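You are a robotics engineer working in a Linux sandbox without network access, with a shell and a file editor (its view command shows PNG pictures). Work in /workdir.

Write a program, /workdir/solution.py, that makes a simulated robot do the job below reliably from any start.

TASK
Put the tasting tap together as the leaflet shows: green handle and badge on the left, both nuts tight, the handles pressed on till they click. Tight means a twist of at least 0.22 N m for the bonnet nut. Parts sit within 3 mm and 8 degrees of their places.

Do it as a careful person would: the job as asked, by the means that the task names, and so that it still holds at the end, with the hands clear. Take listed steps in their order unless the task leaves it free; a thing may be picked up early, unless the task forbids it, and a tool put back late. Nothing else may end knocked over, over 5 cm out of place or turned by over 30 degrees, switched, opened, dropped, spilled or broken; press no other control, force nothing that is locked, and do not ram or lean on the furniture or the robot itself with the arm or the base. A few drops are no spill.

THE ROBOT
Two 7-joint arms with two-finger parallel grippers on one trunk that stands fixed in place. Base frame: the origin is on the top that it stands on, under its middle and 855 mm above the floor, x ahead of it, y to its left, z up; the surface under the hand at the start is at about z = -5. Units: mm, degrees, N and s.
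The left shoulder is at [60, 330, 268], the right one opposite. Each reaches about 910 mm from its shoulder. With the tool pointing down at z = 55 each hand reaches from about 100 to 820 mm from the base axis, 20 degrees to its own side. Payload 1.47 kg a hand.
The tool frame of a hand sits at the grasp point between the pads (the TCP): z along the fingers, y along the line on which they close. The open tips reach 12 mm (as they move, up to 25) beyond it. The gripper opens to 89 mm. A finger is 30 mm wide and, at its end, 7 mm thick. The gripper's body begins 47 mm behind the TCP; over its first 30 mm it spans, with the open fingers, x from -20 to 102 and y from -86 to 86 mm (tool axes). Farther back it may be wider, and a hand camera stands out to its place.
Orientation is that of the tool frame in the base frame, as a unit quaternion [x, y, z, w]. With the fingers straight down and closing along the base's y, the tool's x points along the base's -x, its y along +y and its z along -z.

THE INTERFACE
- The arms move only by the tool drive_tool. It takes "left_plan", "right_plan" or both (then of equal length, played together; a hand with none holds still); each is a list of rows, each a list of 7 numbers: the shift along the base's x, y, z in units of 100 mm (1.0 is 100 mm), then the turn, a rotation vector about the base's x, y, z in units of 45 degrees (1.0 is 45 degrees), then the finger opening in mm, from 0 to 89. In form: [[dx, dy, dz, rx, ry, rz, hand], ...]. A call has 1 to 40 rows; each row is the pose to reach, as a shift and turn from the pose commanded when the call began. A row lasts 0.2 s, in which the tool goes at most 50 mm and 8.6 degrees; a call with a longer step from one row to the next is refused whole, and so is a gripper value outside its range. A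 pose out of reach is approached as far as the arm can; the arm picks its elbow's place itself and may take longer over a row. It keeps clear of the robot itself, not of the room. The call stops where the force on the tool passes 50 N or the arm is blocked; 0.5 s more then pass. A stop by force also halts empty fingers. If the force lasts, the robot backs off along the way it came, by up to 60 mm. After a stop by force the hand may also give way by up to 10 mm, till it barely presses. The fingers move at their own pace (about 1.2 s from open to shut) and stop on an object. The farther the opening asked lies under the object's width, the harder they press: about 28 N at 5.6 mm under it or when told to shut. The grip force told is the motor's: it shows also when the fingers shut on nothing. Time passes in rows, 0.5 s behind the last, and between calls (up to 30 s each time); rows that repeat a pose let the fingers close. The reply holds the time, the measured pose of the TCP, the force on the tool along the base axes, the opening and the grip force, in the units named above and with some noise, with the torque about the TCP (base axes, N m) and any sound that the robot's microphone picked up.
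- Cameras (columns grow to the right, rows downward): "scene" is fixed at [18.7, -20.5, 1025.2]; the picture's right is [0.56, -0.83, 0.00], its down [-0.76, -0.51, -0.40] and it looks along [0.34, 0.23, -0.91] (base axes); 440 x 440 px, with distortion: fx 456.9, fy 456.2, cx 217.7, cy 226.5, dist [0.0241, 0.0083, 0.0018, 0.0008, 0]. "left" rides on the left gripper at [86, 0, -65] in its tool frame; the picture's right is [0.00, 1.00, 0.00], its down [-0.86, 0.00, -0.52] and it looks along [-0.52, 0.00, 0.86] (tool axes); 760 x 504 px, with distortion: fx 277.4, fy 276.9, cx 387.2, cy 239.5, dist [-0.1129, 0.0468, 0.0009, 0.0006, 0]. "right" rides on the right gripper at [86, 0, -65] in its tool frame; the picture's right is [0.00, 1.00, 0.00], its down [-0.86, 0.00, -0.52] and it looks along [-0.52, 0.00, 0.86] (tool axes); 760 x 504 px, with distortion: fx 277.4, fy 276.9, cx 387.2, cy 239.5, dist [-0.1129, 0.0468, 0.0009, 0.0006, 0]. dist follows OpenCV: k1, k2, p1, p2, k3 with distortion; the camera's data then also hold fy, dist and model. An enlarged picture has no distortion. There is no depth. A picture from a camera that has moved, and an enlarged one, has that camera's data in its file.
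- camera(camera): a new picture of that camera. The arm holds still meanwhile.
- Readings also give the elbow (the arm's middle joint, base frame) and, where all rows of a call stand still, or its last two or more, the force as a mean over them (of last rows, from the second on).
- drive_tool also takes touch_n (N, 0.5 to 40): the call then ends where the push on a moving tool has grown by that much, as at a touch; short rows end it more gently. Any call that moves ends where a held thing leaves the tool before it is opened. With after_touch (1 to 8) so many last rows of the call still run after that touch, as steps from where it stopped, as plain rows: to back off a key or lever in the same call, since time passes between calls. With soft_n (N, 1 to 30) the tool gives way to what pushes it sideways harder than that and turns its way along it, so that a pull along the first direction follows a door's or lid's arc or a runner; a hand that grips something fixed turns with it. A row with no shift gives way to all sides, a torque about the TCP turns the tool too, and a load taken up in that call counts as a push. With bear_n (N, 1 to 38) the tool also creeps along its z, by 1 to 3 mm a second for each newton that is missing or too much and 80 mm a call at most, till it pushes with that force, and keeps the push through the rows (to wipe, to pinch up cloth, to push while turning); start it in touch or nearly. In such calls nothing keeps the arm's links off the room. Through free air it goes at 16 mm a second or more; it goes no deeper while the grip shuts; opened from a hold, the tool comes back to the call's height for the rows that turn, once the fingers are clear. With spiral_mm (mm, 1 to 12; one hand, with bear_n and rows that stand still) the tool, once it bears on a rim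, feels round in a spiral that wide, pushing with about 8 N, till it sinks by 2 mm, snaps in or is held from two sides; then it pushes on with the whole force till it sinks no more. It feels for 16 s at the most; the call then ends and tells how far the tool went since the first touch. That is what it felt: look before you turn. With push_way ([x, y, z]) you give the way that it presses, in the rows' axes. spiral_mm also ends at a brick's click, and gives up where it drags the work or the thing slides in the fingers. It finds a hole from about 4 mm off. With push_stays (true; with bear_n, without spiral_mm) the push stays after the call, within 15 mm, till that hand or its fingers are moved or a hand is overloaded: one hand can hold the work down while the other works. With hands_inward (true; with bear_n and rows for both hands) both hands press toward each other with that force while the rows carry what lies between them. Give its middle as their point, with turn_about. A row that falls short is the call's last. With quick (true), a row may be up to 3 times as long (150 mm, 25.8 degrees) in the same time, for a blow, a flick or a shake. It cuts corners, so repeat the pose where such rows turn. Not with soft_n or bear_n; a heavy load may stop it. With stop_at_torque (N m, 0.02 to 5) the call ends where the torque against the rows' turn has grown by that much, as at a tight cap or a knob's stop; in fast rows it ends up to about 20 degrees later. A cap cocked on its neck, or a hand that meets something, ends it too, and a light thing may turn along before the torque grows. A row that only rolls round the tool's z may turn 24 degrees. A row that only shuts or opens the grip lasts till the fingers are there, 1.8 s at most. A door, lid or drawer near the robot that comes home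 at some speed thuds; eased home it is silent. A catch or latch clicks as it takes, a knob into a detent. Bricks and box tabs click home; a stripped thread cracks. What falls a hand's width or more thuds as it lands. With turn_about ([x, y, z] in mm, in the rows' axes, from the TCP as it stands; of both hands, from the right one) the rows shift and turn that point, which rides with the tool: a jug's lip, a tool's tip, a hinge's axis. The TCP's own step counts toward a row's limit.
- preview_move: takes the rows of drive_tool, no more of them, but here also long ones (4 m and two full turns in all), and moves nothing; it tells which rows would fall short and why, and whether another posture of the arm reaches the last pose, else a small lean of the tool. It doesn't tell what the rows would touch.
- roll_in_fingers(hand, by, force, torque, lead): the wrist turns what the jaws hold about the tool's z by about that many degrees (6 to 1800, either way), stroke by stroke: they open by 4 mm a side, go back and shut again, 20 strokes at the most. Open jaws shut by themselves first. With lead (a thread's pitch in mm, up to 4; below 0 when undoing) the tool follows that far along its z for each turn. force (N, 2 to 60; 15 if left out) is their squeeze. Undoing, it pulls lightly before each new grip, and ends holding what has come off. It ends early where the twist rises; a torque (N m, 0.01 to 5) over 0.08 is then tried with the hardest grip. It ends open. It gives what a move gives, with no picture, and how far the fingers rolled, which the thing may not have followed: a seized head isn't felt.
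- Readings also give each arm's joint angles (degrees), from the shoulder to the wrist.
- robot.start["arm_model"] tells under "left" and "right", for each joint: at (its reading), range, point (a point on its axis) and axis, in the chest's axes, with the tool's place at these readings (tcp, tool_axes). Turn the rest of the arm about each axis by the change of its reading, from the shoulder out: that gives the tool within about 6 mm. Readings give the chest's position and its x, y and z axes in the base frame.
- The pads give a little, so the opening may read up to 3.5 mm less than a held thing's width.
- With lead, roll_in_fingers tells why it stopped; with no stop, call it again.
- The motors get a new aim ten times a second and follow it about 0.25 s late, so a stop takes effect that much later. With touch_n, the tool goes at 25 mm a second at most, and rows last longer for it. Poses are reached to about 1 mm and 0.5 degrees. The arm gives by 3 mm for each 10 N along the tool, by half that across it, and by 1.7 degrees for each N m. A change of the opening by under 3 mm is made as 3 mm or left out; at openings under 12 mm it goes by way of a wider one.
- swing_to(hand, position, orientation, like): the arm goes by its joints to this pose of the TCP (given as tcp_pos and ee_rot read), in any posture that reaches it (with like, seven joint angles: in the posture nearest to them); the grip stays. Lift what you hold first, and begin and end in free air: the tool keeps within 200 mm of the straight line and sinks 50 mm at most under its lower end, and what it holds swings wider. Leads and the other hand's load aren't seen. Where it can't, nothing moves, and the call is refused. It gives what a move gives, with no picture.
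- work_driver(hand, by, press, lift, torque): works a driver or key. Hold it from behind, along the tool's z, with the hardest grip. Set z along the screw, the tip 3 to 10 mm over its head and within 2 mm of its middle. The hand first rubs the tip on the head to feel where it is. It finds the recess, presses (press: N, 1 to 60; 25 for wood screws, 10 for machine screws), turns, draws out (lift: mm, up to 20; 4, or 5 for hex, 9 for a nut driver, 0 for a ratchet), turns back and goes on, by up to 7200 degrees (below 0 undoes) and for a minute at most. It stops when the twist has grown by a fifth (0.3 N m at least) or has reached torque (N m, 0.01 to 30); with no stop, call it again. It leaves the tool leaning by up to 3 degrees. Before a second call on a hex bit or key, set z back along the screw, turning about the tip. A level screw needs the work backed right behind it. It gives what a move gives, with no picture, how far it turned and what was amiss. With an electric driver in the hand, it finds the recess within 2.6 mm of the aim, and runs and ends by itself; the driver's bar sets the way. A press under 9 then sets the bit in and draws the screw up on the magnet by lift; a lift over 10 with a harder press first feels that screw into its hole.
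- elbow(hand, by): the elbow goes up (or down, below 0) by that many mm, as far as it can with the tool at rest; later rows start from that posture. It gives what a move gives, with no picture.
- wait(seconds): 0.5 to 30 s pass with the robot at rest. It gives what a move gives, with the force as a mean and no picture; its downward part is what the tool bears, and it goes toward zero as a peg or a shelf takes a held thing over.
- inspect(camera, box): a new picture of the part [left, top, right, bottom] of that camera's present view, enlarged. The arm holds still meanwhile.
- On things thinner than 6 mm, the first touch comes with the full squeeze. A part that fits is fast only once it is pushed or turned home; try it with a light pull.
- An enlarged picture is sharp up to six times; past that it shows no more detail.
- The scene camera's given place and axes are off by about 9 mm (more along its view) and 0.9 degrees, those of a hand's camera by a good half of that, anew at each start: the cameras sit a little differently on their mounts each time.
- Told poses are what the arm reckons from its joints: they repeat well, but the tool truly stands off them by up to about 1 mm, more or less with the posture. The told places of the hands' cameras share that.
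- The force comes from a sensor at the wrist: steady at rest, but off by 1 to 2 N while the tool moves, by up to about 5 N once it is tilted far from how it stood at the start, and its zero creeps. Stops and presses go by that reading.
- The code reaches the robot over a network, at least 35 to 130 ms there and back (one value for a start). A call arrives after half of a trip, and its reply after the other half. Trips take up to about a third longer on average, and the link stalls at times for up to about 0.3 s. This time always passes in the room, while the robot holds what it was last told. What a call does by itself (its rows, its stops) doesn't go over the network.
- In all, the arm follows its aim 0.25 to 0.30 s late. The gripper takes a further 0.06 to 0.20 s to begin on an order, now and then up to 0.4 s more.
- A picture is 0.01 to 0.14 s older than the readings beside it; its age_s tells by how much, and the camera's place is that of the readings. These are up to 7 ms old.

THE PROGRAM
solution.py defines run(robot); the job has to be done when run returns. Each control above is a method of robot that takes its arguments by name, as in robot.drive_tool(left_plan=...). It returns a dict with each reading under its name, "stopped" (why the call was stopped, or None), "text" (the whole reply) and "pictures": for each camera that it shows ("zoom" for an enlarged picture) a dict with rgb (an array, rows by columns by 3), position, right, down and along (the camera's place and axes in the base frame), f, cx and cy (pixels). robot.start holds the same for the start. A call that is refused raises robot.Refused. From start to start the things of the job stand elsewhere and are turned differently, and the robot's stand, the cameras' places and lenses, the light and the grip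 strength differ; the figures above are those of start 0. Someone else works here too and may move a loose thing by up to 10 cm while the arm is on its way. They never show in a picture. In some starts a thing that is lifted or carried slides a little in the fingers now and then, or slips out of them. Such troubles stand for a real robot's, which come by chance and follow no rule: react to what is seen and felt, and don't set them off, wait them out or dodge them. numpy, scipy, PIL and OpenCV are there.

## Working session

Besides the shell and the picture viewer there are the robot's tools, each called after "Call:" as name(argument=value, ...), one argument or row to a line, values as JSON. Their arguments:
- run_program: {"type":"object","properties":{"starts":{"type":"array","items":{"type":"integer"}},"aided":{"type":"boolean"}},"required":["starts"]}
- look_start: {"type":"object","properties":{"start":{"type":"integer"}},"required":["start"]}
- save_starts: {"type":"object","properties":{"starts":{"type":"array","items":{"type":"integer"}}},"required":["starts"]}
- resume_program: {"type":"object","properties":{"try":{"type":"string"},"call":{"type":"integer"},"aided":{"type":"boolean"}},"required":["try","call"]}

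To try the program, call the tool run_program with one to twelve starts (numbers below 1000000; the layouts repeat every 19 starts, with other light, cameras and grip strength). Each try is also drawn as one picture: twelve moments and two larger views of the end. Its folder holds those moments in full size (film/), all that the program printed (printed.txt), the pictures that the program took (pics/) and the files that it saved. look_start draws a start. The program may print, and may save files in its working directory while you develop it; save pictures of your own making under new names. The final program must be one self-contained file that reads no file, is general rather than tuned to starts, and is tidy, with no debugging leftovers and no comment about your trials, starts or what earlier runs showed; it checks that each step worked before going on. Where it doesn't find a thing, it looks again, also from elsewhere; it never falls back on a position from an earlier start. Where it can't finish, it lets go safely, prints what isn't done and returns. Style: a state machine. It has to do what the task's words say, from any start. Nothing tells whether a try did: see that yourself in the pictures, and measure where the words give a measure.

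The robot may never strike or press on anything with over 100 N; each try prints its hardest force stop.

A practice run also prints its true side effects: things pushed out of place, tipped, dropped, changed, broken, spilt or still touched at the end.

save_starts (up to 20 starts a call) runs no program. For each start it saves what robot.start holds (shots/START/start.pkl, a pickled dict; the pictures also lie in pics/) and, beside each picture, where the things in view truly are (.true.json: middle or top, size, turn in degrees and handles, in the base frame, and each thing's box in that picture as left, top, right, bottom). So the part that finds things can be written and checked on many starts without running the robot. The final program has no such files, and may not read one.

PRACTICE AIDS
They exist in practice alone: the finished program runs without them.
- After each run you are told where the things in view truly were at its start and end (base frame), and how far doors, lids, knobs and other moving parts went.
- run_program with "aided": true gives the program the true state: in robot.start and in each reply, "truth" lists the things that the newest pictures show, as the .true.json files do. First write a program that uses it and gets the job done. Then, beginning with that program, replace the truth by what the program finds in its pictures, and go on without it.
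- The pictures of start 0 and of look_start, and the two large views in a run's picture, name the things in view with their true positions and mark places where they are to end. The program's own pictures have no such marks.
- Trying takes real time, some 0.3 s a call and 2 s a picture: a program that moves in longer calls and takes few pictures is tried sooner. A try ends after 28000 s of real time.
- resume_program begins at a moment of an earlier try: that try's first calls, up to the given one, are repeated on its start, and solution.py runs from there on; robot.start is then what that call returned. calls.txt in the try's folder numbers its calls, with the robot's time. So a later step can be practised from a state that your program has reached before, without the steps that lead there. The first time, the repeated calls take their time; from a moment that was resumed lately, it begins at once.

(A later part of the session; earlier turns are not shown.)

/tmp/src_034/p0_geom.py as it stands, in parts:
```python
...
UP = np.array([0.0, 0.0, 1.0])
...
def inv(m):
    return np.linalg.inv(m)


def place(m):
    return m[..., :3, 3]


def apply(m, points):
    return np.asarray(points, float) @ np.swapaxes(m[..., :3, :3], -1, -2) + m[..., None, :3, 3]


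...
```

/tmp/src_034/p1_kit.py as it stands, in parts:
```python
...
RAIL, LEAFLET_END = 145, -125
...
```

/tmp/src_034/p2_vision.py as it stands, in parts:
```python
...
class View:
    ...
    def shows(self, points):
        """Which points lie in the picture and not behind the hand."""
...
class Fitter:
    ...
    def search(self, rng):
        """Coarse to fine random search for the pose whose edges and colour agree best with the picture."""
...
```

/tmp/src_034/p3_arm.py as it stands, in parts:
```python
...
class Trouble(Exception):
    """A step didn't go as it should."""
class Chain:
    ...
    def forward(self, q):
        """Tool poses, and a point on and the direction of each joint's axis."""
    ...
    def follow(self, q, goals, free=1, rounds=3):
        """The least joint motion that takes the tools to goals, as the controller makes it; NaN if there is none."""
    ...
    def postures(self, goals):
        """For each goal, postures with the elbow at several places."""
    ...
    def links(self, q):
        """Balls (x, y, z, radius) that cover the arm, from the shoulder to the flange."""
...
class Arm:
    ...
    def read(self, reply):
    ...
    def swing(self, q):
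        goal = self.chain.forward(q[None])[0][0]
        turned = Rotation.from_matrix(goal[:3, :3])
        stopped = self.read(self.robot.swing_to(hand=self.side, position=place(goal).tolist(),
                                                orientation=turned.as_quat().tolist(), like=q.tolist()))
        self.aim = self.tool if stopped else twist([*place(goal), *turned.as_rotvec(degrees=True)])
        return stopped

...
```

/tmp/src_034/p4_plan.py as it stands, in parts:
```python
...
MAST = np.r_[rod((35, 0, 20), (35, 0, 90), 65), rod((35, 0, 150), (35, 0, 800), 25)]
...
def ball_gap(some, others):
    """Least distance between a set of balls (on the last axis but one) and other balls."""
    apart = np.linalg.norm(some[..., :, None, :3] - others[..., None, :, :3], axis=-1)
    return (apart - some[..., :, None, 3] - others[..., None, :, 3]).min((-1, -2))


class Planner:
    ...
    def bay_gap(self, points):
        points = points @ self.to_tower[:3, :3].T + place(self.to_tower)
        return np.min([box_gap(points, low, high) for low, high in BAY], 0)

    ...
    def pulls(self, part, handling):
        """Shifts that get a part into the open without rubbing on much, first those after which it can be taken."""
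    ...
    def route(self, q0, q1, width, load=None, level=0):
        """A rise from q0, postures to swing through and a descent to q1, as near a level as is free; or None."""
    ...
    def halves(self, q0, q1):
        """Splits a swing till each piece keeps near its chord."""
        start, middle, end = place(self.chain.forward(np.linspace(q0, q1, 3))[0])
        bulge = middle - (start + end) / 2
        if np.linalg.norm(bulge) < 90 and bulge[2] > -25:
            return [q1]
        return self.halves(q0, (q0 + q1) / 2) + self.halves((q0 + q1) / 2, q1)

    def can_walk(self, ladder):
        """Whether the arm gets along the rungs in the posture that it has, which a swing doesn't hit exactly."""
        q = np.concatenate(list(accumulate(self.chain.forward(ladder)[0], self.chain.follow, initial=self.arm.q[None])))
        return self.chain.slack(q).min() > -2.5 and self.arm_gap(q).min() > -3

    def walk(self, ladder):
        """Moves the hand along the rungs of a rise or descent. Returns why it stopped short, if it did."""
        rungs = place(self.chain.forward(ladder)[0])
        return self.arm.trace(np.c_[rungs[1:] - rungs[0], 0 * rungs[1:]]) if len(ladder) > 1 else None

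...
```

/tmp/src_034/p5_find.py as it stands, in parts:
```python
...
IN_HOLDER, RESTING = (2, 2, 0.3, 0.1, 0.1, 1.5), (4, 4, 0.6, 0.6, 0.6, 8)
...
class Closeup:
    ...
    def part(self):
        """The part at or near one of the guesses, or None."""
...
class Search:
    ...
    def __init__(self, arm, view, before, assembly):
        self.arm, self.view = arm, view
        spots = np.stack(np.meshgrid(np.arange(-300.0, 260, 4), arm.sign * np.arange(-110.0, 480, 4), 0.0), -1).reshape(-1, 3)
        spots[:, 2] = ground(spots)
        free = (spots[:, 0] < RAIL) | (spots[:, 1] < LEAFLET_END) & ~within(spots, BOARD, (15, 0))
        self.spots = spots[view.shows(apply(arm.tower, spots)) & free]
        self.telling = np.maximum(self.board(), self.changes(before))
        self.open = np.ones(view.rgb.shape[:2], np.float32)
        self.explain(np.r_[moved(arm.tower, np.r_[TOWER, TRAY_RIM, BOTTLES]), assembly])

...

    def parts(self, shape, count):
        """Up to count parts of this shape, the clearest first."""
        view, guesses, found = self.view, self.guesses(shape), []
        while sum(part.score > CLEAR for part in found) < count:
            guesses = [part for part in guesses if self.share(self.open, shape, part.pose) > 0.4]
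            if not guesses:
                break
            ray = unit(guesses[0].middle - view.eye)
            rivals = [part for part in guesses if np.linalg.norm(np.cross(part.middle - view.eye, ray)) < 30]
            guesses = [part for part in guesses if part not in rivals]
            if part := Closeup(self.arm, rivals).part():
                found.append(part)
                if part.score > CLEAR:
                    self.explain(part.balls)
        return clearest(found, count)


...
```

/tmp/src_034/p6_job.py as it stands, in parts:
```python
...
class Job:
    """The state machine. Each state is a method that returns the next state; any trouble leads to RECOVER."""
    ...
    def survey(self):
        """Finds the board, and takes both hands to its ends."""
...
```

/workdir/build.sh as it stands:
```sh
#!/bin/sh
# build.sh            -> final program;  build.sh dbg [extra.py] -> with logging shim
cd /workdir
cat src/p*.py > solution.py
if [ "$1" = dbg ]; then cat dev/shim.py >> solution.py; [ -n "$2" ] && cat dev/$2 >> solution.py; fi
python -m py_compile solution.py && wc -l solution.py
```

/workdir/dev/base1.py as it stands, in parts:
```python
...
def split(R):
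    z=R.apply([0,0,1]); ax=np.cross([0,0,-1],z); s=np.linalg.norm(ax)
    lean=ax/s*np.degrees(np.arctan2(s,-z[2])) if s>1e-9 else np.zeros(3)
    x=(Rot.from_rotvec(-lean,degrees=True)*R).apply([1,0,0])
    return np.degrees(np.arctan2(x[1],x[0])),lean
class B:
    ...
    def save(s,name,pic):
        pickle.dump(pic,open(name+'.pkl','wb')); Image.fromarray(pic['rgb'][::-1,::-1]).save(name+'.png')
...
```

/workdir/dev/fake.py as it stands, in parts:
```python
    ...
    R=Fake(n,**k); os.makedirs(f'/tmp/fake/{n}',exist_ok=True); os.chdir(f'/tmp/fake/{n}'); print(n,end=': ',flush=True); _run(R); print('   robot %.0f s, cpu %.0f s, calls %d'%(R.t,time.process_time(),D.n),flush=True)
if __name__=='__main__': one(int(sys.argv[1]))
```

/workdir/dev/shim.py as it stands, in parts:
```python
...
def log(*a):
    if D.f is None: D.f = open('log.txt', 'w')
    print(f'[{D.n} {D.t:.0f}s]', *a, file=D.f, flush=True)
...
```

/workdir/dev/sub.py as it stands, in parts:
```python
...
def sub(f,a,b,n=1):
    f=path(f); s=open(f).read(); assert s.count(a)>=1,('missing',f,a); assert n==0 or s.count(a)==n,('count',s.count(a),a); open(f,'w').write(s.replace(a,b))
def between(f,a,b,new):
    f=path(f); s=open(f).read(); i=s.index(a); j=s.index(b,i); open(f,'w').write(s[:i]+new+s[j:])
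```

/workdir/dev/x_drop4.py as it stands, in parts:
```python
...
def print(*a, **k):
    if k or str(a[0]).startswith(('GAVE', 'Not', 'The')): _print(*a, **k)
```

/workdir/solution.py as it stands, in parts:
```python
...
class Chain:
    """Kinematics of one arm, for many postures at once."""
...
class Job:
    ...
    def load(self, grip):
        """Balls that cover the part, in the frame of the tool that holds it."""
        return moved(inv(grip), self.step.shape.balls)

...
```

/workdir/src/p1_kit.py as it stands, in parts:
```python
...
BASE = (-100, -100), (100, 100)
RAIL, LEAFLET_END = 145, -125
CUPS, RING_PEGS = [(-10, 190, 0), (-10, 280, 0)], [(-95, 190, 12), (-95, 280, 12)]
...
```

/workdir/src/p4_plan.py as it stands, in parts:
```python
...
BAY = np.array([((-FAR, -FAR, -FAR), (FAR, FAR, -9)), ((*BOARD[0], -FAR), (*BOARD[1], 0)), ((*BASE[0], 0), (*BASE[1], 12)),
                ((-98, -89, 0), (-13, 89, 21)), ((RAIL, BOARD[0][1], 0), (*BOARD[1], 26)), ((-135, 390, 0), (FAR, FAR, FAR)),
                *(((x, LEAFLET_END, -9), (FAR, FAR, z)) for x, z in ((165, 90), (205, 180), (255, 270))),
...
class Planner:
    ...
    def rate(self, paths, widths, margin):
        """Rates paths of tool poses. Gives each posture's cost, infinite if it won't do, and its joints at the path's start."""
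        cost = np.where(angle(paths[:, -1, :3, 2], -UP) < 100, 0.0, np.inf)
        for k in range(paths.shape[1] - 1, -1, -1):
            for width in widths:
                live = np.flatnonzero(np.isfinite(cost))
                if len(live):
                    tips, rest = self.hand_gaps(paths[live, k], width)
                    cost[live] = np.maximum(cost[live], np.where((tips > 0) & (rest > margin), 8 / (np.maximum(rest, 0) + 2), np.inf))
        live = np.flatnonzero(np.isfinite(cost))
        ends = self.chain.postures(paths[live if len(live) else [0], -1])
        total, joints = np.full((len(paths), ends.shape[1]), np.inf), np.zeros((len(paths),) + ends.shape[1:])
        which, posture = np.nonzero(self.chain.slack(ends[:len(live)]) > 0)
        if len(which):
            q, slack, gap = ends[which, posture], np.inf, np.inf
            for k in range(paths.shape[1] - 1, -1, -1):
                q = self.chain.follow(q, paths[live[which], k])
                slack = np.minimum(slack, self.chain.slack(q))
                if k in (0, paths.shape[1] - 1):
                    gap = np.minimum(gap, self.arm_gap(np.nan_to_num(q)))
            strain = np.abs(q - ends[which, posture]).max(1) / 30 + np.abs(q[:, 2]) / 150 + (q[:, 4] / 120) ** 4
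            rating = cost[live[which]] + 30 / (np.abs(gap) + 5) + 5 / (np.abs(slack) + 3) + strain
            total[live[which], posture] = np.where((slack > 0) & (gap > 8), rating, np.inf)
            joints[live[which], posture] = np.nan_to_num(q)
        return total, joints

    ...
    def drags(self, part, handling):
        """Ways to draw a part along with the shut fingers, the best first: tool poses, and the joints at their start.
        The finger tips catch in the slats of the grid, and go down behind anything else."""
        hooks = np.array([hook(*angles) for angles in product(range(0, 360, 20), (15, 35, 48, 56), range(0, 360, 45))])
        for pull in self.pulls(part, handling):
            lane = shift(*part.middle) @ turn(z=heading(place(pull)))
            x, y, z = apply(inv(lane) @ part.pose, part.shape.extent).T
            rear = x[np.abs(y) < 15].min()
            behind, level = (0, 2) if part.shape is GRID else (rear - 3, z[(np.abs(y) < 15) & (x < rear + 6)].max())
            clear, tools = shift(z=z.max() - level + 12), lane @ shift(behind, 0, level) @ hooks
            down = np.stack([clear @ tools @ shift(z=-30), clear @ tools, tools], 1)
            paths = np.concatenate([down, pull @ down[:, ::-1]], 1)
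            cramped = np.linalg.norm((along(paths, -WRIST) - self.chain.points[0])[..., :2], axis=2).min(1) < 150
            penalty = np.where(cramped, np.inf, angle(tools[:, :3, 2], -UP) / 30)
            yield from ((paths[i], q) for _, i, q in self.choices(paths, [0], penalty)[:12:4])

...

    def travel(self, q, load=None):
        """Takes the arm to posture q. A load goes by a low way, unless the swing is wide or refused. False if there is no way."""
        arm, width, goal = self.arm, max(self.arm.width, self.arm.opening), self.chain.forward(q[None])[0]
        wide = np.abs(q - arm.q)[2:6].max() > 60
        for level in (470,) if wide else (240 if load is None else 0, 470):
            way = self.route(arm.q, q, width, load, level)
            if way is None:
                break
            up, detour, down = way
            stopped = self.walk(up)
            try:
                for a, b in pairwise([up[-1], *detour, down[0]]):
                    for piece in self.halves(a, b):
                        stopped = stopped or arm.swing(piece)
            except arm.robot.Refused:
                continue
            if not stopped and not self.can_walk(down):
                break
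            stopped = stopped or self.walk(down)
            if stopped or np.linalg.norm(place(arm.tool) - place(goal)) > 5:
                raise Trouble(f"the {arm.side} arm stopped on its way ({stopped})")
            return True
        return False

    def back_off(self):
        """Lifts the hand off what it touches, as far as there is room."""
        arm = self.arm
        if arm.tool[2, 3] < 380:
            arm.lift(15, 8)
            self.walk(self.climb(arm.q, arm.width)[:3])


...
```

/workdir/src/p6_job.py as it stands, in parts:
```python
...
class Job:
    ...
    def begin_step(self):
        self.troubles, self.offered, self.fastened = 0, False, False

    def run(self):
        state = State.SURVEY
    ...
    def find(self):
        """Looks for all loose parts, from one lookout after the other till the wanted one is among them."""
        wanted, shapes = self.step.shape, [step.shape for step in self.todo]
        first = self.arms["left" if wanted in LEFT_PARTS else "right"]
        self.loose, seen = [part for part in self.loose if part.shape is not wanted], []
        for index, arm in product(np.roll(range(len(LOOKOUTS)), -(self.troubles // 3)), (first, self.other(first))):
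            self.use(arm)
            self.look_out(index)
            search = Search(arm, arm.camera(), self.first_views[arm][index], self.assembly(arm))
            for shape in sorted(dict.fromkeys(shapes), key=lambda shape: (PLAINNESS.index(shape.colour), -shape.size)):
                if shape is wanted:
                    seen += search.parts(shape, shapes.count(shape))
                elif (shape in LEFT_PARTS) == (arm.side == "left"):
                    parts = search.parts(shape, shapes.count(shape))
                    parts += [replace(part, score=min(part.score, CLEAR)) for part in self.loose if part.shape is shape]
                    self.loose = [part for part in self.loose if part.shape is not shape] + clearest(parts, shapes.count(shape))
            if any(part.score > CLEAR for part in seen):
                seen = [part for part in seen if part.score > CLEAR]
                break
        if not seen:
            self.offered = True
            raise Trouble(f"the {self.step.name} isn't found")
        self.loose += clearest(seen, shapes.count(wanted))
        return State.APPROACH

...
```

```bash
cd /workdir; for s in 8 10 7; do grep -A8 "STATE carry green handle" /tmp/fake/$s/log.txt | grep -E "swing|drive" | cut -c1-130; echo; done; grep -E "^\[(42[6-9]|43[0-3]) " runs/033_start141/log.txt | grep -E "swing|drive" | cut -c1-130;  echo; grep -E "^\[(489|49[0-6]) " runs/032_start143/log.txt | grep -E "swing|drive" | cut -c1-130; python - <<'E'
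import glob,re,collections
c=collections.Counter()
for f in sorted(glob.glob('runs/03[0234]_*/log.txt')+glob.glob('runs/02[3468]_*/log.txt')):
    for l in open(f):
        m=re.search(r'swing [lr] .*? q \[(.*?)\].*dq (\d+)',l)
        if m:
            q=[int(x) for x in m[1].split()]
            if abs(q[5])<25: c[q[5]//5*5]+=1
print(sorted(c.items()))
E
```

```text
[372 607s]     drive r (42.6,-301.3,458.0 tilt 15.0@5 x@-85) q [  8  -3  -1  79   2 119  99] F [0 0 0] w 26.5   
[373 610s]     swing r (150.8,-83.2,398.1 tilt 35.7@-148 x@-22) q [ 30 -11  -1 115  -2  41  52] F [0 0 0] w 26.5  dq 0 
[374 613s]     swing r (-38.0,44.5,446.1 tilt 86.0@-120 x@60) q [ 51 -20  -1 151  -6 -37   4] F [0 0 0] w 26.5  dq 0 
[375 614s]     drive r (-38.0,44.5,326.1 tilt 86.0@-120 x@60) q [ 51   1   0 157  -4 -63   1] F [0 0 0] w 26.5   

[372 605s]     drive r (-12.8,-283.4,458.6 tilt 0.0@-158 x@123) q [ 23 -17   0  95   0 102 -99] F [0 0 0] w 26.5   
[373 608s]     swing r (101.8,-84.9,416.3 tilt 43.4@-146 x@96) q [ 39 -13   0 118  -6  31 -46] F [0 0 0] w 26.5  dq 0 
[374 610s]     swing r (-38.4,43.0,442.2 tilt 86.0@-120 x@60) q [ 54  -9  -1 142 -11 -39   8] F [0 0 0] w 26.5  dq 0 
[375 612s]     drive r (-38.4,43.0,292.2 tilt 86.0@-120 x@60) q [ 54  15   0 147  -6 -67   2] F [0 0 0] w 26.5   

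[373 614s]     drive r (-54.8,-259.4,459.2 tilt 14.0@155 x@-25) q [ 51 -19   4 100 -12  94  69] F [0 0 0] w 26.5   
[374 616s]     swing r (-78.1,29.5,368.3 tilt 33.7@-110 x@-47) q [ -9  -8  76 109  21  41  99] F [0 0 0] w 26.5  dq 0 
[375 619s]     swing r (-36.6,46.0,457.7 tilt 72.1@-120 x@-120) q [-69   3 147 118  53 -12 129] F [0 0 0] w 26.5  dq 0 
[376 620s]     drive r (-36.6,46.0,337.8 tilt 72.1@-120 x@-120) q [ 16  13  61 132  18 -33 156] F [0 0 0] w 26.5   

[428 835s]     drive r (45.2,-301.3,458.4 tilt 15.0@6 x@-85) q [  8  -3  -1  80   2 118  99] F [ 0.5 -0.1  0.1] w 26.9   
[429 837s]     swing r (151.4,-85.5,397.9 tilt 35.8@-148 x@-22) q [ 29 -11  -1 116  -2  40  51] F [ 0.4 -0.2  0.2] w 26.9  dq 1 
[429 837s] REFUSED swing_to it found no way there; nothing moved
[430 838s]     drive r (151.5,-85.8,457.7 tilt 35.6@-148 x@-22) q [ 29 -11   0 105  -2  50  51] F [ 0.3 -0.1  0.1] w 26.9   
[430 838s] REFUSED swing_to it found no way there; nothing moved
[430 838s] REFUSED swing_to it found no way there; nothing moved
[430 838s] REFUSED swing_to it found no way there; nothing moved
[431 842s]     swing r (-39.8,41.7,446.4 tilt 86.1@-120 x@56) q [ 119  -58  -56  140 -136   32   95] F [ 0.4 -0.2  0.3] w 26.9  dq
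[432 843s]     drive r (-39.6,42.2,326.6 tilt 86.2@-120 x@57) q [ 125  -64  -72  150 -162   41  107] F [ 0.5 -0.1  0.8] w 26.9   

[490 1043s]     drive r (-29.2,-144.7,457.4 tilt 0.4@29 x@-84) q [ 36  -5   5  84   0 102 126] F [-0.1  0.8  0.2] w 23.2   head pa
[491 1045s]     swing r (-12.6,8.4,426.7 tilt 44.9@-121 x@-17) q [ 46 -16   5 121  13  32  54] F [-0.2  0.   0.4] w 23.7  dq 1 hea
[491 1045s] REFUSED swing_to it found no way there; nothing moved
[492 1046s]     drive r (-13.6,8.7,456.2 tilt 44.8@-121 x@-17) q [ 46 -16   5 116  12  36  56] F [-0.2  0.1  0. ] w 23.7   head pa
[492 1046s] REFUSED swing_to it found no way there; nothing moved
[492 1046s] REFUSED swing_to it found no way there; nothing moved
[492 1046s] REFUSED swing_to it found no way there; nothing moved
[493 1049s]     swing r (-27.1,-43.8,357.7 tilt 43.8@-70 x@41) q [ 32  -8   1 115  46  69 -30] F [-0.9  0.9  0.2] w 23.7  dq 1 hea
[494 1052s]     swing r (-21.0,-72.9,443.0 tilt 86.5@-60 x@126) q [  23    0   -8  114   81  102 -116] F [-1.8  1.9  0.2] w 23.7  
[495 1054s]     drive r (-21.0,-73.0,292.4 tilt 86.3@-60 x@129) q [  22   12   -6  122   79   98 -136] F [-1.2  1.6  0.5] w 23.7  
[(-25, 2), (-20, 3), (-15, 3), (-10, 2), (-5, 4), (0, 1), (5, 2), (10, 7), (15, 7), (20, 6)]
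```

```bash
cd /workdir && cat > dev/x_probe5.py <<'E'

def run(robot):
    job = Job(robot); job.survey(); arm = job.arms['right']
    def sw(q, tag=''):
        q = np.array(q, float); p = place(inv(arm.tower) @ arm.chain.forward(q[None])[0][0])
        try:
            st = arm.swing(q); r = f'ok dq {np.abs(arm.q-q).max():.0f} {st or ""}' + (str(arm.q.round()) if np.abs(arm.q-q).max() > 8 else '')
        except robot.Refused as e: r = 'REFUSED'
        _pr(tag, q.round().astype(int).tolist(), p.round().astype(int).tolist(), r); return r != 'REFUSED'
    a, b = np.array([46, -16, 5, 116, 12, 36, 56.]), np.array([54, -9, -1, 142, -11, -39, 8.])
    sw([36, -5, 5, 84, 0, 102, 126]); sw(a); sw(b, 'direct')
    for t in (.2, .35, .5, .65, .8, 1): sw(a + t * (b - a), f't{t}')
    sw(a, 'back'); sw(a + .2 * (b - a)); sw(a + .8 * (b - a), 'skip'); sw(a, 'back')
    for j7 in (60, 120, 170): sw([*b[:6], j7], 'j7'); sw(a, 'back')
import builtins
_pr = builtins.print
E
./build.sh dbg x_probe5.py
```

```text
1931 solution.py
```

Call:
run_program(
  starts=[143],
  aided=true,
)

```text
start 143: the program ran to its end; ended at 65 s after 32 calls; force stops 0; side effects: none; picture: runs/035_start143/film.png
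truly, at the start (base frame, mm): drip grid middle [494.0, 321.0, 18.0], turned -90.0 degrees; tap lever middle [394.0, 376.0, 41.0], turned -90.0 degrees; seal ring middle [309.0, 376.0, 18.0], turned -90.0 degrees; tap badge middle [492.0, -159.0, 36.0], turned -90.0 degrees; tap lever middle [394.0, 286.0, 41.0], turned -90.0 degrees; seal ring middle [309.0, 286.0, 18.0], turned -90.0 degrees; tap badge middle [492.0, -74.0, 36.0], turned -90.0 degrees; bonnet nut middle [293.0, -58.0, 13.0], turned 81.0 degrees; tap handle middle [387.0, -184.0, 15.0], turned -56.0 degrees; bonnet nut middle [289.0, -175.0, 13.0], turned -104.0 degrees; tap handle middle [372.0, -53.0, 15.0], turned 95.0 degrees; crown cap middle [429.0, -375.0, 268.0], turned -76.0 degrees; crown cap middle [527.0, -367.0, 268.0], turned -52.0 degrees; tap tower middle [403.0, 96.0, 105.0], turned -90.0 degrees; crown cap middle [633.0, -438.0, 268.0], turned -78.0 degrees; beer bottle middle [429.0, -375.0, 132.0], turned -76.0 degrees
truly, at the end (base frame, mm): drip grid middle [494.0, 321.0, 18.0], turned -90.0 degrees; tap lever middle [394.0, 376.0, 41.0], turned -90.0 degrees; seal ring middle [309.0, 376.0, 18.0], turned -90.0 degrees; tap badge middle [492.0, -159.0, 36.0], turned -90.0 degrees; tap lever middle [394.0, 286.0, 41.0], turned -90.0 degrees; seal ring middle [309.0, 286.0, 18.0], turned -90.0 degrees; tap badge middle [492.0, -74.0, 36.0], turned -90.0 degrees; bonnet nut middle [293.0, -58.0, 13.0], turned 81.0 degrees; tap handle middle [387.0, -184.0, 15.0], turned -56.0 degrees; bonnet nut middle [289.0, -175.0, 13.0], turned -104.0 degrees; tap handle middle [372.0, -53.0, 15.0], turned 95.0 degrees; tap tower middle [403.0, 96.0, 105.0], turned -90.0 degrees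; right curtain middle [217.0, 700.0, 353.0], slid to 644.6 (shut 0.0, open 806.0); tap leaflet middle [673.0, 258.0, 127.0], turned -91.0 degrees
truly, parts that move: right curtain slides from 0 (shut) to 806 (open) mm: 644.6 at the start, 644.6 to 644.6 on the way, 644.6 at the end
 [36, -5, 5, 84, 0, 102, 126] [-24, -149, 454] ok dq 2 
 [46, -16, 5, 116, 12, 36, 56] [-11, 12, 453] ok dq 2 
direct [54, -9, -1, 142, -11, -39, 8] [-36, 44, 441] ok dq 105 [159. -55. -64. 134.  42. -58. -83.]
t0.2 [48, -15, 4, 121, 7, 21, 46] [12, 22, 447] ok dq 1 
t0.35 [49, -14, 3, 125, 4, 10, 39] [20, 29, 444] ok dq 1 
t0.5 [50, -12, 2, 129, 0, -2, 32] [20, 35, 443] ok dq 1 
t0.65 [51, -11, 1, 133, -3, -13, 25] [12, 40, 442] ok dq 2 
t0.8 [52, -10, 0, 137, -6, -24, 18] [-4, 44, 441] ok dq 3 
t1 [54, -9, -1, 142, -11, -39, 8] [-36, 44, 441] ok dq 0 
back [46, -16, 5, 116, 12, 36, 56] [-11, 12, 453] ok dq 1 
 [48, -15, 4, 121, 7, 21, 46] [12, 22, 447] ok dq 2 
skip [52, -10, 0, 137, -6, -24, 18] [-4, 44, 441] ok dq 1 
back [46, -16, 5, 116, 12, 36, 56] [-11, 12, 453] ok dq 1 
j7 [54, -9, -1, 142, -11, -39, 60] [-36, 44, 441] ok dq 96 [150. -42. -65. 137.  37. -50. -14.]
back [46, -16, 5, 116, 12, 36, 56] [-11, 12, 453] ok dq 1 
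j7 [54, -9, -1, 142, -11, -39, 120] [-36, 44, 441] ok dq 98 [152. -45. -66. 137.  38. -52.  42.]
back [46, -16, 5, 116, 12, 36, 56] [-11, 12, 453] ok dq 2 
j7 [54, -9, -1, 142, -11, -39, 170] [-36, 44, 441] ok dq 116 [-29.  44. 115. 137.  37. -51.  94.]
back [46, -16, 5, 116, 12, 36, 56] [-11, 12, 453] ok dq 2
```

```bash
cd /workdir && python - <<'E'
s=open('dev/x_probe5.py').read()
i=s.index("    sw([36, -5"); j=s.index("import builtins")
new='''    P = lambda t: a + t * (b - a)
    def quiet(q):
        for k in range(2):
            try: arm.swing(np.array(q, float))
            except robot.Refused: _pr('quiet refused', np.round(q))
            if np.abs(arm.q - q).max() < 8: return
        _pr('quiet off', np.round(q), arm.q.round())
    quiet([36, -5, 5, 84, 0, 102, 126])
    for t0, t1 in ((.2, 1), (.5, 1), (.65, 1), (0, .8), (0, .9), (0, .97), (0, 1.03), (0, 1.1), (0, 1.3), (.8, 1.3), (-.4, .8)):
        quiet(P(0)); quiet(P(t0)); sw(P(t1), f'{t0}->{t1}')
    quiet(P(0)); quiet([36, -5, 5, 84, 0, 102, 126]); quiet([0, -38, 0, 108, 0, 107, 106])
    c, d = np.array([80, -20, -22, 103, 142, -56, -139.]), np.array([-23, 8, 19, -6, -38, 40, 22.])
    sw(c, 'flip')
    for t in (1, 2, 1.5, 1.25, 3, 4): sw(c + t * d, f'u{t}')
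'''
open('dev/x_probe5.py','w').write(s[:i]+new+s[j:])
E
./build.sh dbg x_probe5.py
```

```text
1941 solution.py
```

Call:
run_program(
  starts=[246],
  aided=true,
)

```text
start 246: the program ran to its end; ended at 120 s after 58 calls; force stops 0; side effects: none; picture: runs/036_start246/film.png
truly, at the start (base frame, mm): drip grid middle [389.0, 407.0, 20.0], turned -79.0 degrees; tap lever middle [280.0, 441.0, 42.0], turned -79.0 degrees; seal ring middle [196.0, 425.0, 20.0], turned -79.0 degrees; tap badge middle [482.0, -64.0, 37.0], turned -79.0 degrees; tap lever middle [297.0, 353.0, 42.0], turned -79.0 degrees; seal ring middle [214.0, 337.0, 20.0], turned -79.0 degrees; tap badge middle [465.0, 19.0, 37.0], turned -79.0 degrees; bonnet nut middle [311.0, -13.0, 15.0], turned -8.0 degrees; tap handle middle [471.0, -136.0, 16.0], turned -136.0 degrees; bonnet nut middle [338.0, -175.0, 15.0], turned 63.0 degrees; tap handle middle [367.0, 0.0, 47.0], turned -79.0 degrees; crown cap middle [558.0, -261.0, 269.0], turned -41.0 degrees; crown cap middle [464.0, -288.0, 269.0], turned -65.0 degrees; tap tower middle [344.0, 169.0, 107.0], turned -79.0 degrees; tap leaflet middle [558.0, 400.0, 128.0], turned -79.0 degrees; beer bottle middle [558.0, -261.0, 133.0], turned -41.0 degrees
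truly, at the end (base frame, mm): drip grid middle [389.0, 407.0, 20.0], turned -79.0 degrees; tap lever middle [280.0, 441.0, 42.0], turned -79.0 degrees; seal ring middle [196.0, 425.0, 20.0], turned -79.0 degrees; tap badge middle [482.0, -64.0, 37.0], turned -79.0 degrees; tap lever middle [297.0, 353.0, 42.0], turned -79.0 degrees; seal ring middle [214.0, 337.0, 20.0], turned -79.0 degrees; tap badge middle [465.0, 19.0, 37.0], turned -79.0 degrees; bonnet nut middle [311.0, -13.0, 15.0], turned -8.0 degrees; tap handle middle [471.0, -136.0, 16.0], turned -136.0 degrees; bonnet nut middle [338.0, -175.0, 15.0], turned 63.0 degrees; tap handle middle [367.0, 0.0, 47.0], turned -79.0 degrees; crown cap middle [464.0, -288.0, 269.0], turned -65.0 degrees; crown cap middle [558.0, -261.0, 269.0], turned -41.0 degrees; crown cap middle [675.0, -309.0, 269.0], turned -67.0 degrees; beer bottle middle [464.0, -288.0, 133.0], turned -65.0 degrees; crown cap middle [518.0, -414.0, 269.0], turned -87.0 degrees
truly, parts that move: right curtain slides from 0 (shut) to 806 (open) mm: 644.6 at the start, 644.6 to 644.6 on the way, 644.6 at the end
quiet off [ 36  -5   5  84   0 102 126] [ 28.  -5.  13.  84.   1. 102. 126.]
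0.2->1 [54, -9, -1, 142, -11, -39, 8] [17, -32, 441] ok dq 105 [159. -55. -64. 135.  42. -58. -82.]
0.5->1 [54, -9, -1, 142, -11, -39, 8] [17, -32, 441] ok dq 105 [159. -55. -64. 135.  41. -58. -82.]
0.65->1 [54, -9, -1, 142, -11, -39, 8] [17, -32, 441] ok dq 49 [  5. -12.  41. 141. -22. -41.  24.]
0->0.8 [52, -10, 0, 137, -6, -24, 18] [48, -39, 441] ok dq 2 
0->0.9 [53, -10, 0, 139, -9, -32, 13] [34, -35, 441] ok dq 48 [  5. -13.  40. 138. -26. -34.  34.]
0->0.97 [54, -9, -1, 141, -10, -37, 9] [23, -33, 441] ok dq 84 [137. -28. -63. 139.  30. -42. -46.]
0->1.03 [54, -9, -1, 143, -12, -41, 7] [12, -32, 441] ok dq 105 [159. -56. -64. 136.  39. -59. -83.]
0->1.1 [55, -8, -2, 145, -13, -46, 3] [-3, -31, 440] ok dq 103 [158. -58. -65. 140.  33. -60. -84.]
0->1.3 [56, -7, -3, 150, -18, -62, -6] [-48, -34, 440] ok dq 155 [ 124.  -51.  -57.  139. -173.   28.  115.]
0.8->1.3 [56, -7, -3, 150, -18, -62, -6] [-48, -34, 440] ok dq 154 [ 124.  -50.  -57.  139. -172.   28.  115.]
-0.4->0.8 [52, -10, 0, 137, -6, -24, 18] [48, -39, 441] ok dq 3 
flip [80, -20, -22, 103, 142, -56, -139] [14, -270, 462] ok dq 1 
u1 [57, -12, -3, 97, 104, -16, -117] [121, -170, 652] ok dq 1 
u2 [34, -4, 16, 91, 66, 24, -95] [95, -15, 654] ok dq 4 
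u1.5 [46, -8, 6, 94, 85, 4, -106] [115, -85, 686] ok dq 6 
u1.25 [51, -10, 2, 96, 94, -6, -112] [120, -128, 677] ok dq 2 
u3 [11, 4, 35, 85, 28, 64, -73] [68, -33, 484] ok dq 0 
u4 [-12, 12, 54, 79, -10, 104, -51] [53, -263, 387] ok dq 1
```

```bash
cd /workdir && ./build.sh && cat > dev/sv.py <<'E'
import glob,re,pickle,sys
exec(open('/workdir/solution.py').read())
st=pickle.load(open('/workdir/shots/19/start.pkl','rb')); C={s[0]:Chain(st,s) for s in ('left','right')}
def sv(side,q):
    tool,points,axes=C[side].forward(np.array(q,float).reshape(-1,7))
    J=np.concatenate([np.cross(axes, place(tool)[:, None] - points), 200 * axes], 2).swapaxes(1, 2)
    return np.linalg.svd(J,compute_uv=False)[:,-1]
if __name__=='__main__':
    a, b = np.array([46, -16, 5, 116, 12, 36, 56.]), np.array([54, -9, -1, 142, -11, -39, 8.])
    T=np.array([-.4,0,.2,.5,.65,.8,.9,1,1.1,1.3,1.6]); print(dict(zip(T.tolist(),sv('r',a+T[:,None]*(b-a)).round().tolist())))
    c, d = np.array([80, -20, -22, 103, 142, -56, -139.]), np.array([-23, 8, 19, -6, -38, 40, 22.])
    T=np.array([0,1,1.25,1.5,2,3,4]); print(dict(zip(T.tolist(),sv('r',c+T[:,None]*d).round().tolist())))
    R=[]
    for f in sorted(glob.glob('runs/03[23]_*/log.txt')+glob.glob('runs/02[46]_*/log.txt')):
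        for l in open(f):
            if 'STATE' in l: s=' '.join(l.split()[3:])
            m=re.search(r'(swing|drive) ([lr]) .*? q \[(.*?)\]',l)
            if m: R.append((f[5:17],s,m[1],m[2],[int(x) for x in m[3].split()],int(re.search(r'dq (\d+)',l)[1]) if m[1]=='swing' else -1))
    S=np.zeros(len(R))
    for side in 'lr':
        i=[k for k,r in enumerate(R) if r[3]==side]; S[i]=sv(side,[R[k][4] for k in i])
    dq=np.array([r[5] for r in R])
    for lo,hi in ((0,10),(10,20),(20,30),(30,40),(40,60),(60,100),(100,999)):
        m=(S>=lo)&(S<hi); k=m&(dq>=0); print(lo,hi,m.sum(),k.sum(),np.percentile(dq[k],[50,90,100]) if k.any() else '', sorted({R[i][1] for i in np.flatnonzero(m)})[:14] if hi<=30 else '')
E
python dev/sv.py
```

```text
1834 solution.py
{-0.4: 87.0, 0.0: 73.0, 0.2: 52.0, 0.5: 23.0, 0.65: 17.0, 0.8: 24.0, 0.9: 31.0, 1.0: 40.0, 1.1: 48.0, 1.3: 62.0, 1.6: 76.0}
{0.0: 58.0, 1.0: 6.0, 1.25: 9.0, 1.5: 23.0, 2.0: 48.0, 3.0: 64.0, 4.0: 53.0}
0 10 0 0  []
10 20 28 1 [1. 1. 1.] ['carry white handle', 'grasp drip grid', 'grasp green handle', 'press white handle']
20 30 76 4 [1.  1.7 2. ] ['carry green handle', 'grasp drip grid', 'grasp green handle', 'grasp right bonnet nut', 'grasp white handle', 'insert white badge', 'press green handle', 'set_down drip grid']
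30 40 121 19 [1.  3.2 5. ] 
40 60 548 44 [ 1.5  4.  89. ] 
60 100 5155 1032 [  2.   6. 110.] 
100 999 3173 1151 [ 1.  2. 45.] 
```

```bash
cd /workdir && python - <<'E'
__name__='x'
exec(open('dev/sv.py').read())
a, b = np.array([46, -16, 5, 116, 12, 36, 56.]), np.array([54, -9, -1, 142, -11, -39, 8.])
c=C['r']; print(st['arm_model']['right']['range'])
for n,q in [(t,a+t*(b-a)) for t in (0,.65,.8,.9,1,1.3)]+[('alt',q) for q in ([5,-12,41,141,-22,-41,24],[5,-13,40,138,-26,-34,34],[137,-28,-63,139,30,-42,-46],[159,-55,-64,135,42,-58,-82],[124,-51,-57,139,-173,28,115])]:
    q=np.array([q],float); tool,p,ax=c.forward(q); L=c.links(q)
    print(n,'tcp',place(tool)[0].round(),'z',tool[0,:3,2].round(2),'elbow',p[0,3].round(),'wrist',p[0,5].round(),'mast',ball_gap(L,MAST).round(),'bulge',L[0,6,:3].round())
# self-motion manifold around b
goal=c.forward(b[None])[0]
for j3 in range(-70,71,10):
    q=b.copy(); 
    for k in np.linspace(b[2],j3,30):
        q[0]-=k-q[2]; q[2]=k; q=c.follow(q[None],goal,[1,1,0,1,1,1,1],10)[0]
    print(q.round())
E
```

```text
[[-175.0, 175.0], [-116.0, 118.0], [-175.0, 175.0], [-3.0, 181.0], [-175.0, 175.0], [-95.0, 178.0], [-175.0, 175.0]]
0 tcp [389. 108. 457.] z [ 0.36  0.61 -0.71] elbow [  36. -349.  564.] wrist [257. -76. 581.] mast [145.] bulge [ -38. -289.  562.]
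0.65 tcp [411. 137. 446.] z [ 0.57  0.76 -0.32] elbow [  55. -334.  566.] wrist [259. -72. 453.] mast [143.] bulge [ -20. -276.  565.]
0.8 tcp [395. 140. 445.] z [ 0.56  0.8  -0.22] elbow [  59. -331.  566.] wrist [255. -75. 425.] mast [141.] bulge [ -16. -273.  566.]
0.9 tcp [381. 141. 445.] z [ 0.53  0.83 -0.15] elbow [  62. -328.  566.] wrist [251. -79. 407.] mast [140.] bulge [ -14. -271.  566.]
1 tcp [364. 140. 445.] z [ 0.5   0.86 -0.08] elbow [  64. -325.  566.] wrist [246. -83. 389.] mast [134.] bulge [ -12. -268.  566.]
1.3 tcp [300. 125. 444.] z [0.35 0.93 0.13] elbow [  72. -317.  565.] wrist [ 230. -100.  339.] mast [124.] bulge [  -5. -261.  566.]
alt tcp [370. 136. 442.] z [ 0.51  0.86 -0.08] elbow [  35. -297.  563.] wrist [267. -96. 394.] mast [113.] bulge [ -32. -231.  550.]
alt tcp [379. 141. 444.] z [ 0.53  0.83 -0.15] elbow [  30. -299.  563.] wrist [273. -92. 415.] mast [113.] bulge [ -35. -231.  549.]
alt tcp [375. 137. 441.] z [ 0.52  0.85 -0.1 ] elbow [ 177. -375.  538.] wrist [195. -47. 415.] mast [86.] bulge [  93. -356.  578.]
alt tcp [358. 142. 443.] z [ 0.49  0.87 -0.08] elbow [ 289. -367.  455.] wrist [171. -36. 454.] mast [60.] bulge [ 228. -388.  525.]
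alt tcp [303. 123. 445.] z [0.35 0.93 0.13] elbow [ 214. -479.  475.] wrist [ 266. -132.  464.] mast [99.] bulge [ 143. -466.  537.]
[nan nan nan nan nan nan nan]
[130. -23. -60. 141.  20. -41. -35.]
[113. -16. -50. 142.   8. -39. -18.]
[100. -12. -40. 142.   2. -38.  -9.]
[ 87. -11. -30. 142.  -3. -38.  -3.]
[ 76. -10. -20. 142.  -6. -39.   1.]
[ 64.  -9. -10. 142.  -9. -39.   5.]
[ 53.  -9.   0. 142. -11. -39.   8.]
[ 42.  -9.  10. 142. -14. -39.  12.]
[ 30. -10.  20. 142. -16. -40.  15.]
[ 19. -10.  30. 141. -19. -40.  19.]
[  7. -12.  40. 141. -22. -41.  24.]
[ -6. -15.  50. 140. -26. -42.  30.]
[-20. -20.  60. 139. -32. -45.  41.]
[nan nan nan nan nan nan nan]
```

```bash
cd /workdir; ls runs/036_start246/film; python -c "
from PIL import Image
im=Image.open('runs/036_start246/film.png'); print(im.size); im.thumbnail((1300,1300)); im.save('/tmp/a.png')"
```

```text
00_0s.png
01_10s.png
02_16s.png
03_29s.png
04_43s.png
05_54s.png
06_59s.png
07_75s.png
08_86s.png
09_101s.png
10_110s.png
11_120s.png
(1280, 1000)
```

View /tmp/a.png

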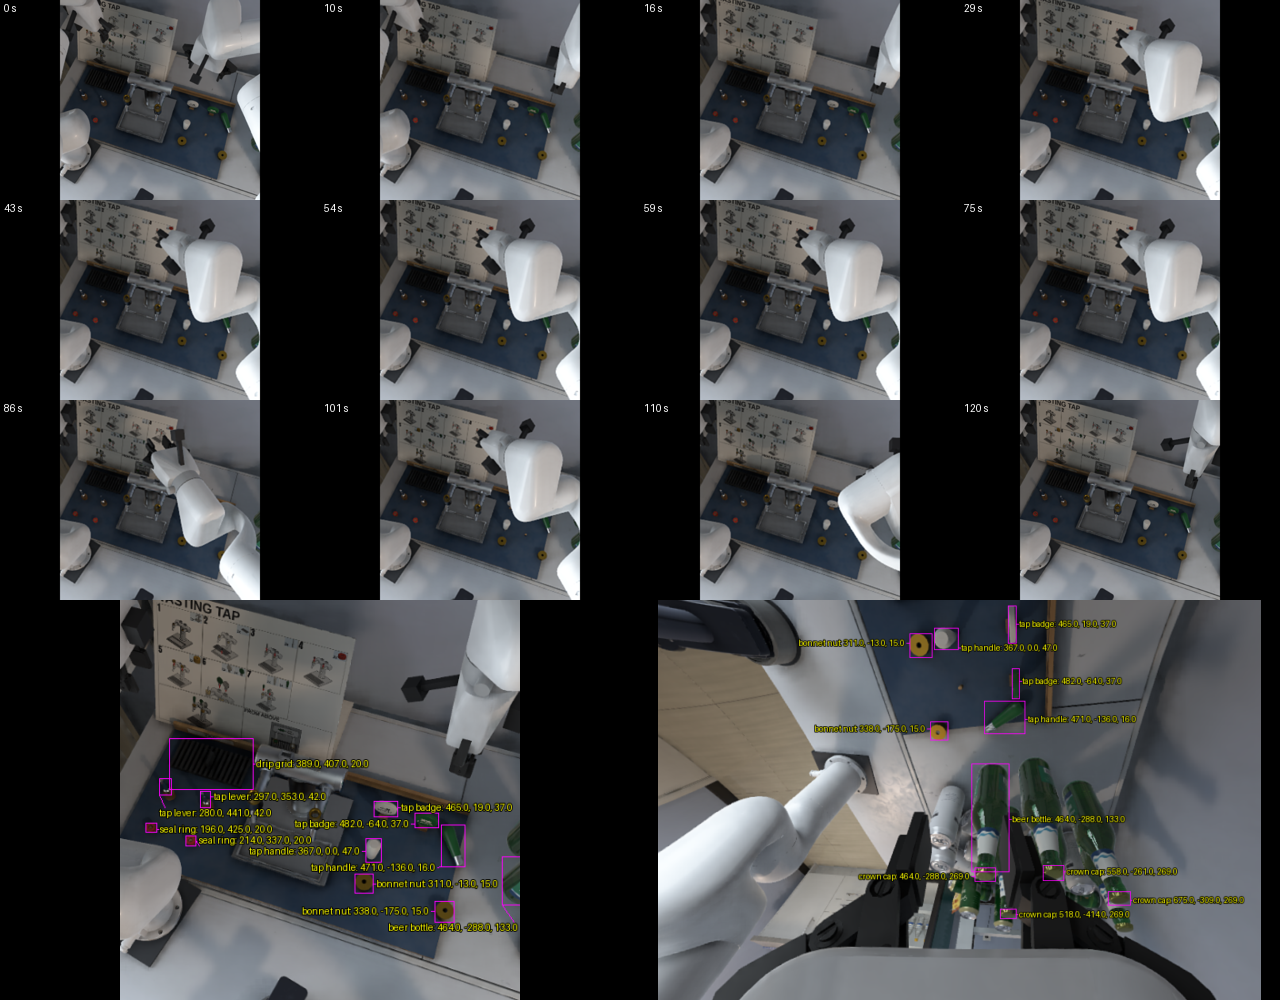

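```bash
cd /workdir && cat > dev/j6.py <<'E'
import glob,re,collections,sys
for f in sorted(glob.glob(sys.argv[1] if len(sys.argv)>1 else '/tmp/fake/*/log.txt')):
    c={}
    for l in open(f):
        if 'STATE' in l: s=' '.join(l.split()[3:])
        m=re.search(r'(swing|drive) [lr] .*? q \[(.*?)\]',l)
        if m:
            q=[int(x) for x in m[2].split()]
            if q[5]<5 and (s,m[1]) not in c: c[s,m[1]]=(q[4],q[5])
    if c: print(f.split('/')[-2],{k[0]:v for k,v in c.items() if k[1]=='swing'},'drive:',[k[0] for k in c if k[1]=='drive' and not k[0].startswith(('find','check','press'))])
E
python dev/j6.py; cat dev/sub.py
```

```text
1 {} drive: ['grasp green handle']
10 {'carry green handle': (-11, -39), 'carry white handle': (25, -37)} drive: ['carry green handle', 'insert green handle', 'carry white handle', 'insert white handle']
18 {} drive: ['grasp drip grid']
3 {} drive: ['grasp drip grid']
4 {} drive: ['grasp drip grid']
5 {} drive: ['grasp green handle']
7 {'carry green handle': (53, -12), 'carry white handle': (-75, -6)} drive: ['carry green handle', 'insert green handle', 'insert white handle']
8 {'carry green handle': (-6, -37)} drive: ['carry green handle', 'insert green handle']
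9 {'carry green handle': (31, -38)} drive: ['carry green handle', 'insert green handle']
import glob
def path(f): return f if f.startswith('/') else glob.glob('/workdir/src/'+f+'*')[0]
def sub(f,a,b,n=1):
    f=path(f); s=open(f).read(); assert s.count(a)>=1,('missing',f,a); assert n==0 or s.count(a)==n,('count',s.count(a),a); open(f,'w').write(s.replace(a,b))
def between(f,a,b,new):
    f=path(f); s=open(f).read(); i=s.index(a); j=s.index(b,i); open(f,'w').write(s[:i]+new+s[j:])
```

```bash
cd /workdir && python - <<'E'
exec(open('dev/sub.py').read())
sub('p4',"""            strain = np.abs(q - ends[which, posture]).max(1) / 30 + np.abs(q[:, 2]) / 150 + (q[:, 4] / 120) ** 4
""","""            strain = np.abs(q - ends[which, posture]).max(1) / 30 + np.abs(q[:, 2]) / 150
            strain += (q[:, 4] / 120) ** 4 + np.maximum(-q[:, 5], 0) / 15      # a wrist that is twisted or bent backwards
""")
between('p4',"    def travel(self","    def back_off",'''    def swing(self, stops):
        """Swings through postures. Returns why it stopped short, if it did. Where a piece is refused, it goes back."""
        pieces = [stops[0]] + [piece for a, b in pairwise(stops) for piece in self.halves(a, b)]
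        for done, piece in enumerate(pieces[1:]):
            try:
                if stopped := self.arm.swing(piece):
                    return stopped
            except self.arm.robot.Refused:
                for earlier in pieces[:done][::-1]:
                    self.arm.swing(earlier)
                raise
        return None

    def travel(self, q, load=None):
        """Takes the arm to posture q. A load goes by a low way, unless the swing is wide or refused. False if there is no way."""
        arm, width, goal = self.arm, max(self.arm.width, self.arm.opening), self.chain.forward(q[None])[0]
        wide = np.abs(q - arm.q)[2:6].max() > 60
        for level in (470,) if wide else (240 if load is None else 0, 470):
            way = self.route(arm.q, q, width, load, level)
            if way is None:
                break
            up, detour, down = way
            try:
                stopped = self.walk(up) or self.swing([up[-1], *detour, down[0]])
            except arm.robot.Refused:
                continue
            if not stopped and not self.can_walk(down):
                break
            stopped = stopped or self.walk(down)
            if stopped or np.linalg.norm(place(arm.tool) - place(goal)) > 5:
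                raise Trouble(f"the {arm.side} arm stopped on its way ({stopped})")
            return True
        return False

''')
sub('p4',"""            x, y, z = apply(inv(lane) @ part.pose, part.shape.extent).T
""","""            x, y, z = apply(inv(lane), points).T
""")
sub('p4',"""        for pull in self.pulls(part, handling):
            lane""","""        points = apply(part.pose, part.shape.extent)
        points -= np.clip(self.bay_gap(points).min(), 0, 5) * UP
        for pull in self.pulls(part, handling):
            lane""")
sub('p5',"""        self.spots = spots[view.shows(apply(arm.tower, spots)) & free]""","""        self.spots = spots[view.shows(apply(arm.tower, spots)) & free & (spots[:, 1] < SIDE_FRAME)]""")
sub('p1',"RAIL, LEAFLET_END = 145, -125","RAIL, LEAFLET_END, SIDE_FRAME = 145, -125, 390")
sub('p4',"((-135, 390, 0)","((-135, SIDE_FRAME, 0)")
sub('p5','''    def parts(self, shape, count):
        """Up to count parts of this shape, the clearest first."""''','''    def parts(self, shape, count, letdowns=()):
        """Up to count parts of this shape, the clearest first. Each letdown at its place speaks against a part."""''')
sub('p5',"""                found.append(part)
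""","""                part.score -= 0.05 * sum(np.linalg.norm(part.middle - spot) < 25 for spot in letdowns)
                found.append(part)
""")
sub('p6',"""        self.troubles, self.offered, self.fastened = 0, False, False
""","""        self.troubles, self.offered, self.fastened = 0, False, False
        self.letdowns = []                  # where the part seemed to lie, but couldn't be taken
""")
sub('p6',"""        self.loose, seen = [part""","""        self.letdowns += [part.middle for part in self.wanted if self.troubles and part.sigma != IN_HOLDER]
        self.loose, seen = [part""")
sub('p6',"seen += search.parts(shape, shapes.count(shape))","seen += search.parts(shape, shapes.count(shape), self.letdowns)")
E
grep -n "CLEAR" src/p5_find.py | head -3; ./build.sh && sh dev/fakeall.sh 7 8 9 10 && python dev/j6.py '/tmp/fake/[789]/log.txt' && python dev/j6.py '/tmp/fake/10/log.txt'; for s in 7 8 9 10; do grep -A2 -E "STATE (insert|set_down) .* handle" /tmp/fake/$s/log.txt | grep STATE | cut -c1-60; grep -B2 -E "STATE insert .* handle" /tmp/fake/$s/log.txt | grep -E "swing|drive" | cut -c1-110; done
```

```text
118:            if guess.sigma == IN_HOLDER and verdicts[-1][1].score > CLEAR:
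210:        while sum(part.score > CLEAR for part in found) < count:
220:                if part.score > CLEAR:
1850 solution.py
 ~~~^^^^^^^^^^^^^^^^^^| File "/workdir/dev/fake.py", line 70, in one| R=Fake(n,**k); os.makedirs(f'/tmp/fake/{n}',exist_ok=True); os.chdir(f'/tmp/fake/{n}'); print(n,end=': ',flush=True); _run(R); print(' robot %.0f s, cpu %.0f s, calls %d'%(R.t,time.process_time(| ~~~~^^^| File "<string>", line 76, in run| File "/workdir/src/p6_job.py", line 50, in run| state = getattr(self, state.name.lower())()| File "<string>", line 62, in g| File "/workdir/src/p6_job.py", line 270, in find| seen += search.parts(shape, shapes.count(shape), self.letdowns)| ~~~~~~~~~~~~^^^^^^^^^^^^^^^^^^^^^^^^^^^^^^^^^^^^^^^^^^^|TypeError: <lambda>() takes 3 positional arguments but 4 were given|
 ~~~^^^^^^^^^^^^^^^^^^| File "/workdir/dev/fake.py", line 70, in one| R=Fake(n,**k); os.makedirs(f'/tmp/fake/{n}',exist_ok=True); os.chdir(f'/tmp/fake/{n}'); print(n,end=': ',flush=True); _run(R); print(' robot %.0f s, cpu %.0f s, calls %d'%(R.t,time.process_time(| ~~~~^^^| File "<string>", line 76, in run| File "/workdir/src/p6_job.py", line 50, in run| state = getattr(self, state.name.lower())()| File "<string>", line 62, in g| File "/workdir/src/p6_job.py", line 270, in find| seen += search.parts(shape, shapes.count(shape), self.letdowns)| ~~~~~~~~~~~~^^^^^^^^^^^^^^^^^^^^^^^^^^^^^^^^^^^^^^^^^^^|TypeError: <lambda>() takes 3 positional arguments but 4 were given|
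 ~~~^^^^^^^^^^^^^^^^^^| File "/workdir/dev/fake.py", line 70, in one| R=Fake(n,**k); os.makedirs(f'/tmp/fake/{n}',exist_ok=True); os.chdir(f'/tmp/fake/{n}'); print(n,end=': ',flush=True); _run(R); print(' robot %.0f s, cpu %.0f s, calls %d'%(R.t,time.process_time(| ~~~~^^^| File "<string>", line 76, in run| File "/workdir/src/p6_job.py", line 50, in run| state = getattr(self, state.name.lower())()| File "<string>", line 62, in g| File "/workdir/src/p6_job.py", line 270, in find| seen += search.parts(shape, shapes.count(shape), self.letdowns)| ~~~~~~~~~~~~^^^^^^^^^^^^^^^^^^^^^^^^^^^^^^^^^^^^^^^^^^^|TypeError: <lambda>() takes 3 positional arguments but 4 were given|
 ~~~^^^^^^^^^^^^^^^^^^| File "/workdir/dev/fake.py", line 70, in one| R=Fake(n,**k); os.makedirs(f'/tmp/fake/{n}',exist_ok=True); os.chdir(f'/tmp/fake/{n}'); print(n,end=': ',flush=True); _run(R); print(' robot %.0f s, cpu %.0f s, calls %d'%(R.t,time.process_time(| ~~~~^^^| File "<string>", line 76, in run| File "/workdir/src/p6_job.py", line 50, in run| state = getattr(self, state.name.lower())()| File "<string>", line 62, in g| File "/workdir/src/p6_job.py", line 270, in find| seen += search.parts(shape, shapes.count(shape), self.letdowns)| ~~~~~~~~~~~~^^^^^^^^^^^^^^^^^^^^^^^^^^^^^^^^^^^^^^^^^^^|TypeError: <lambda>() takes 3 positional arguments but 4 were given|
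```

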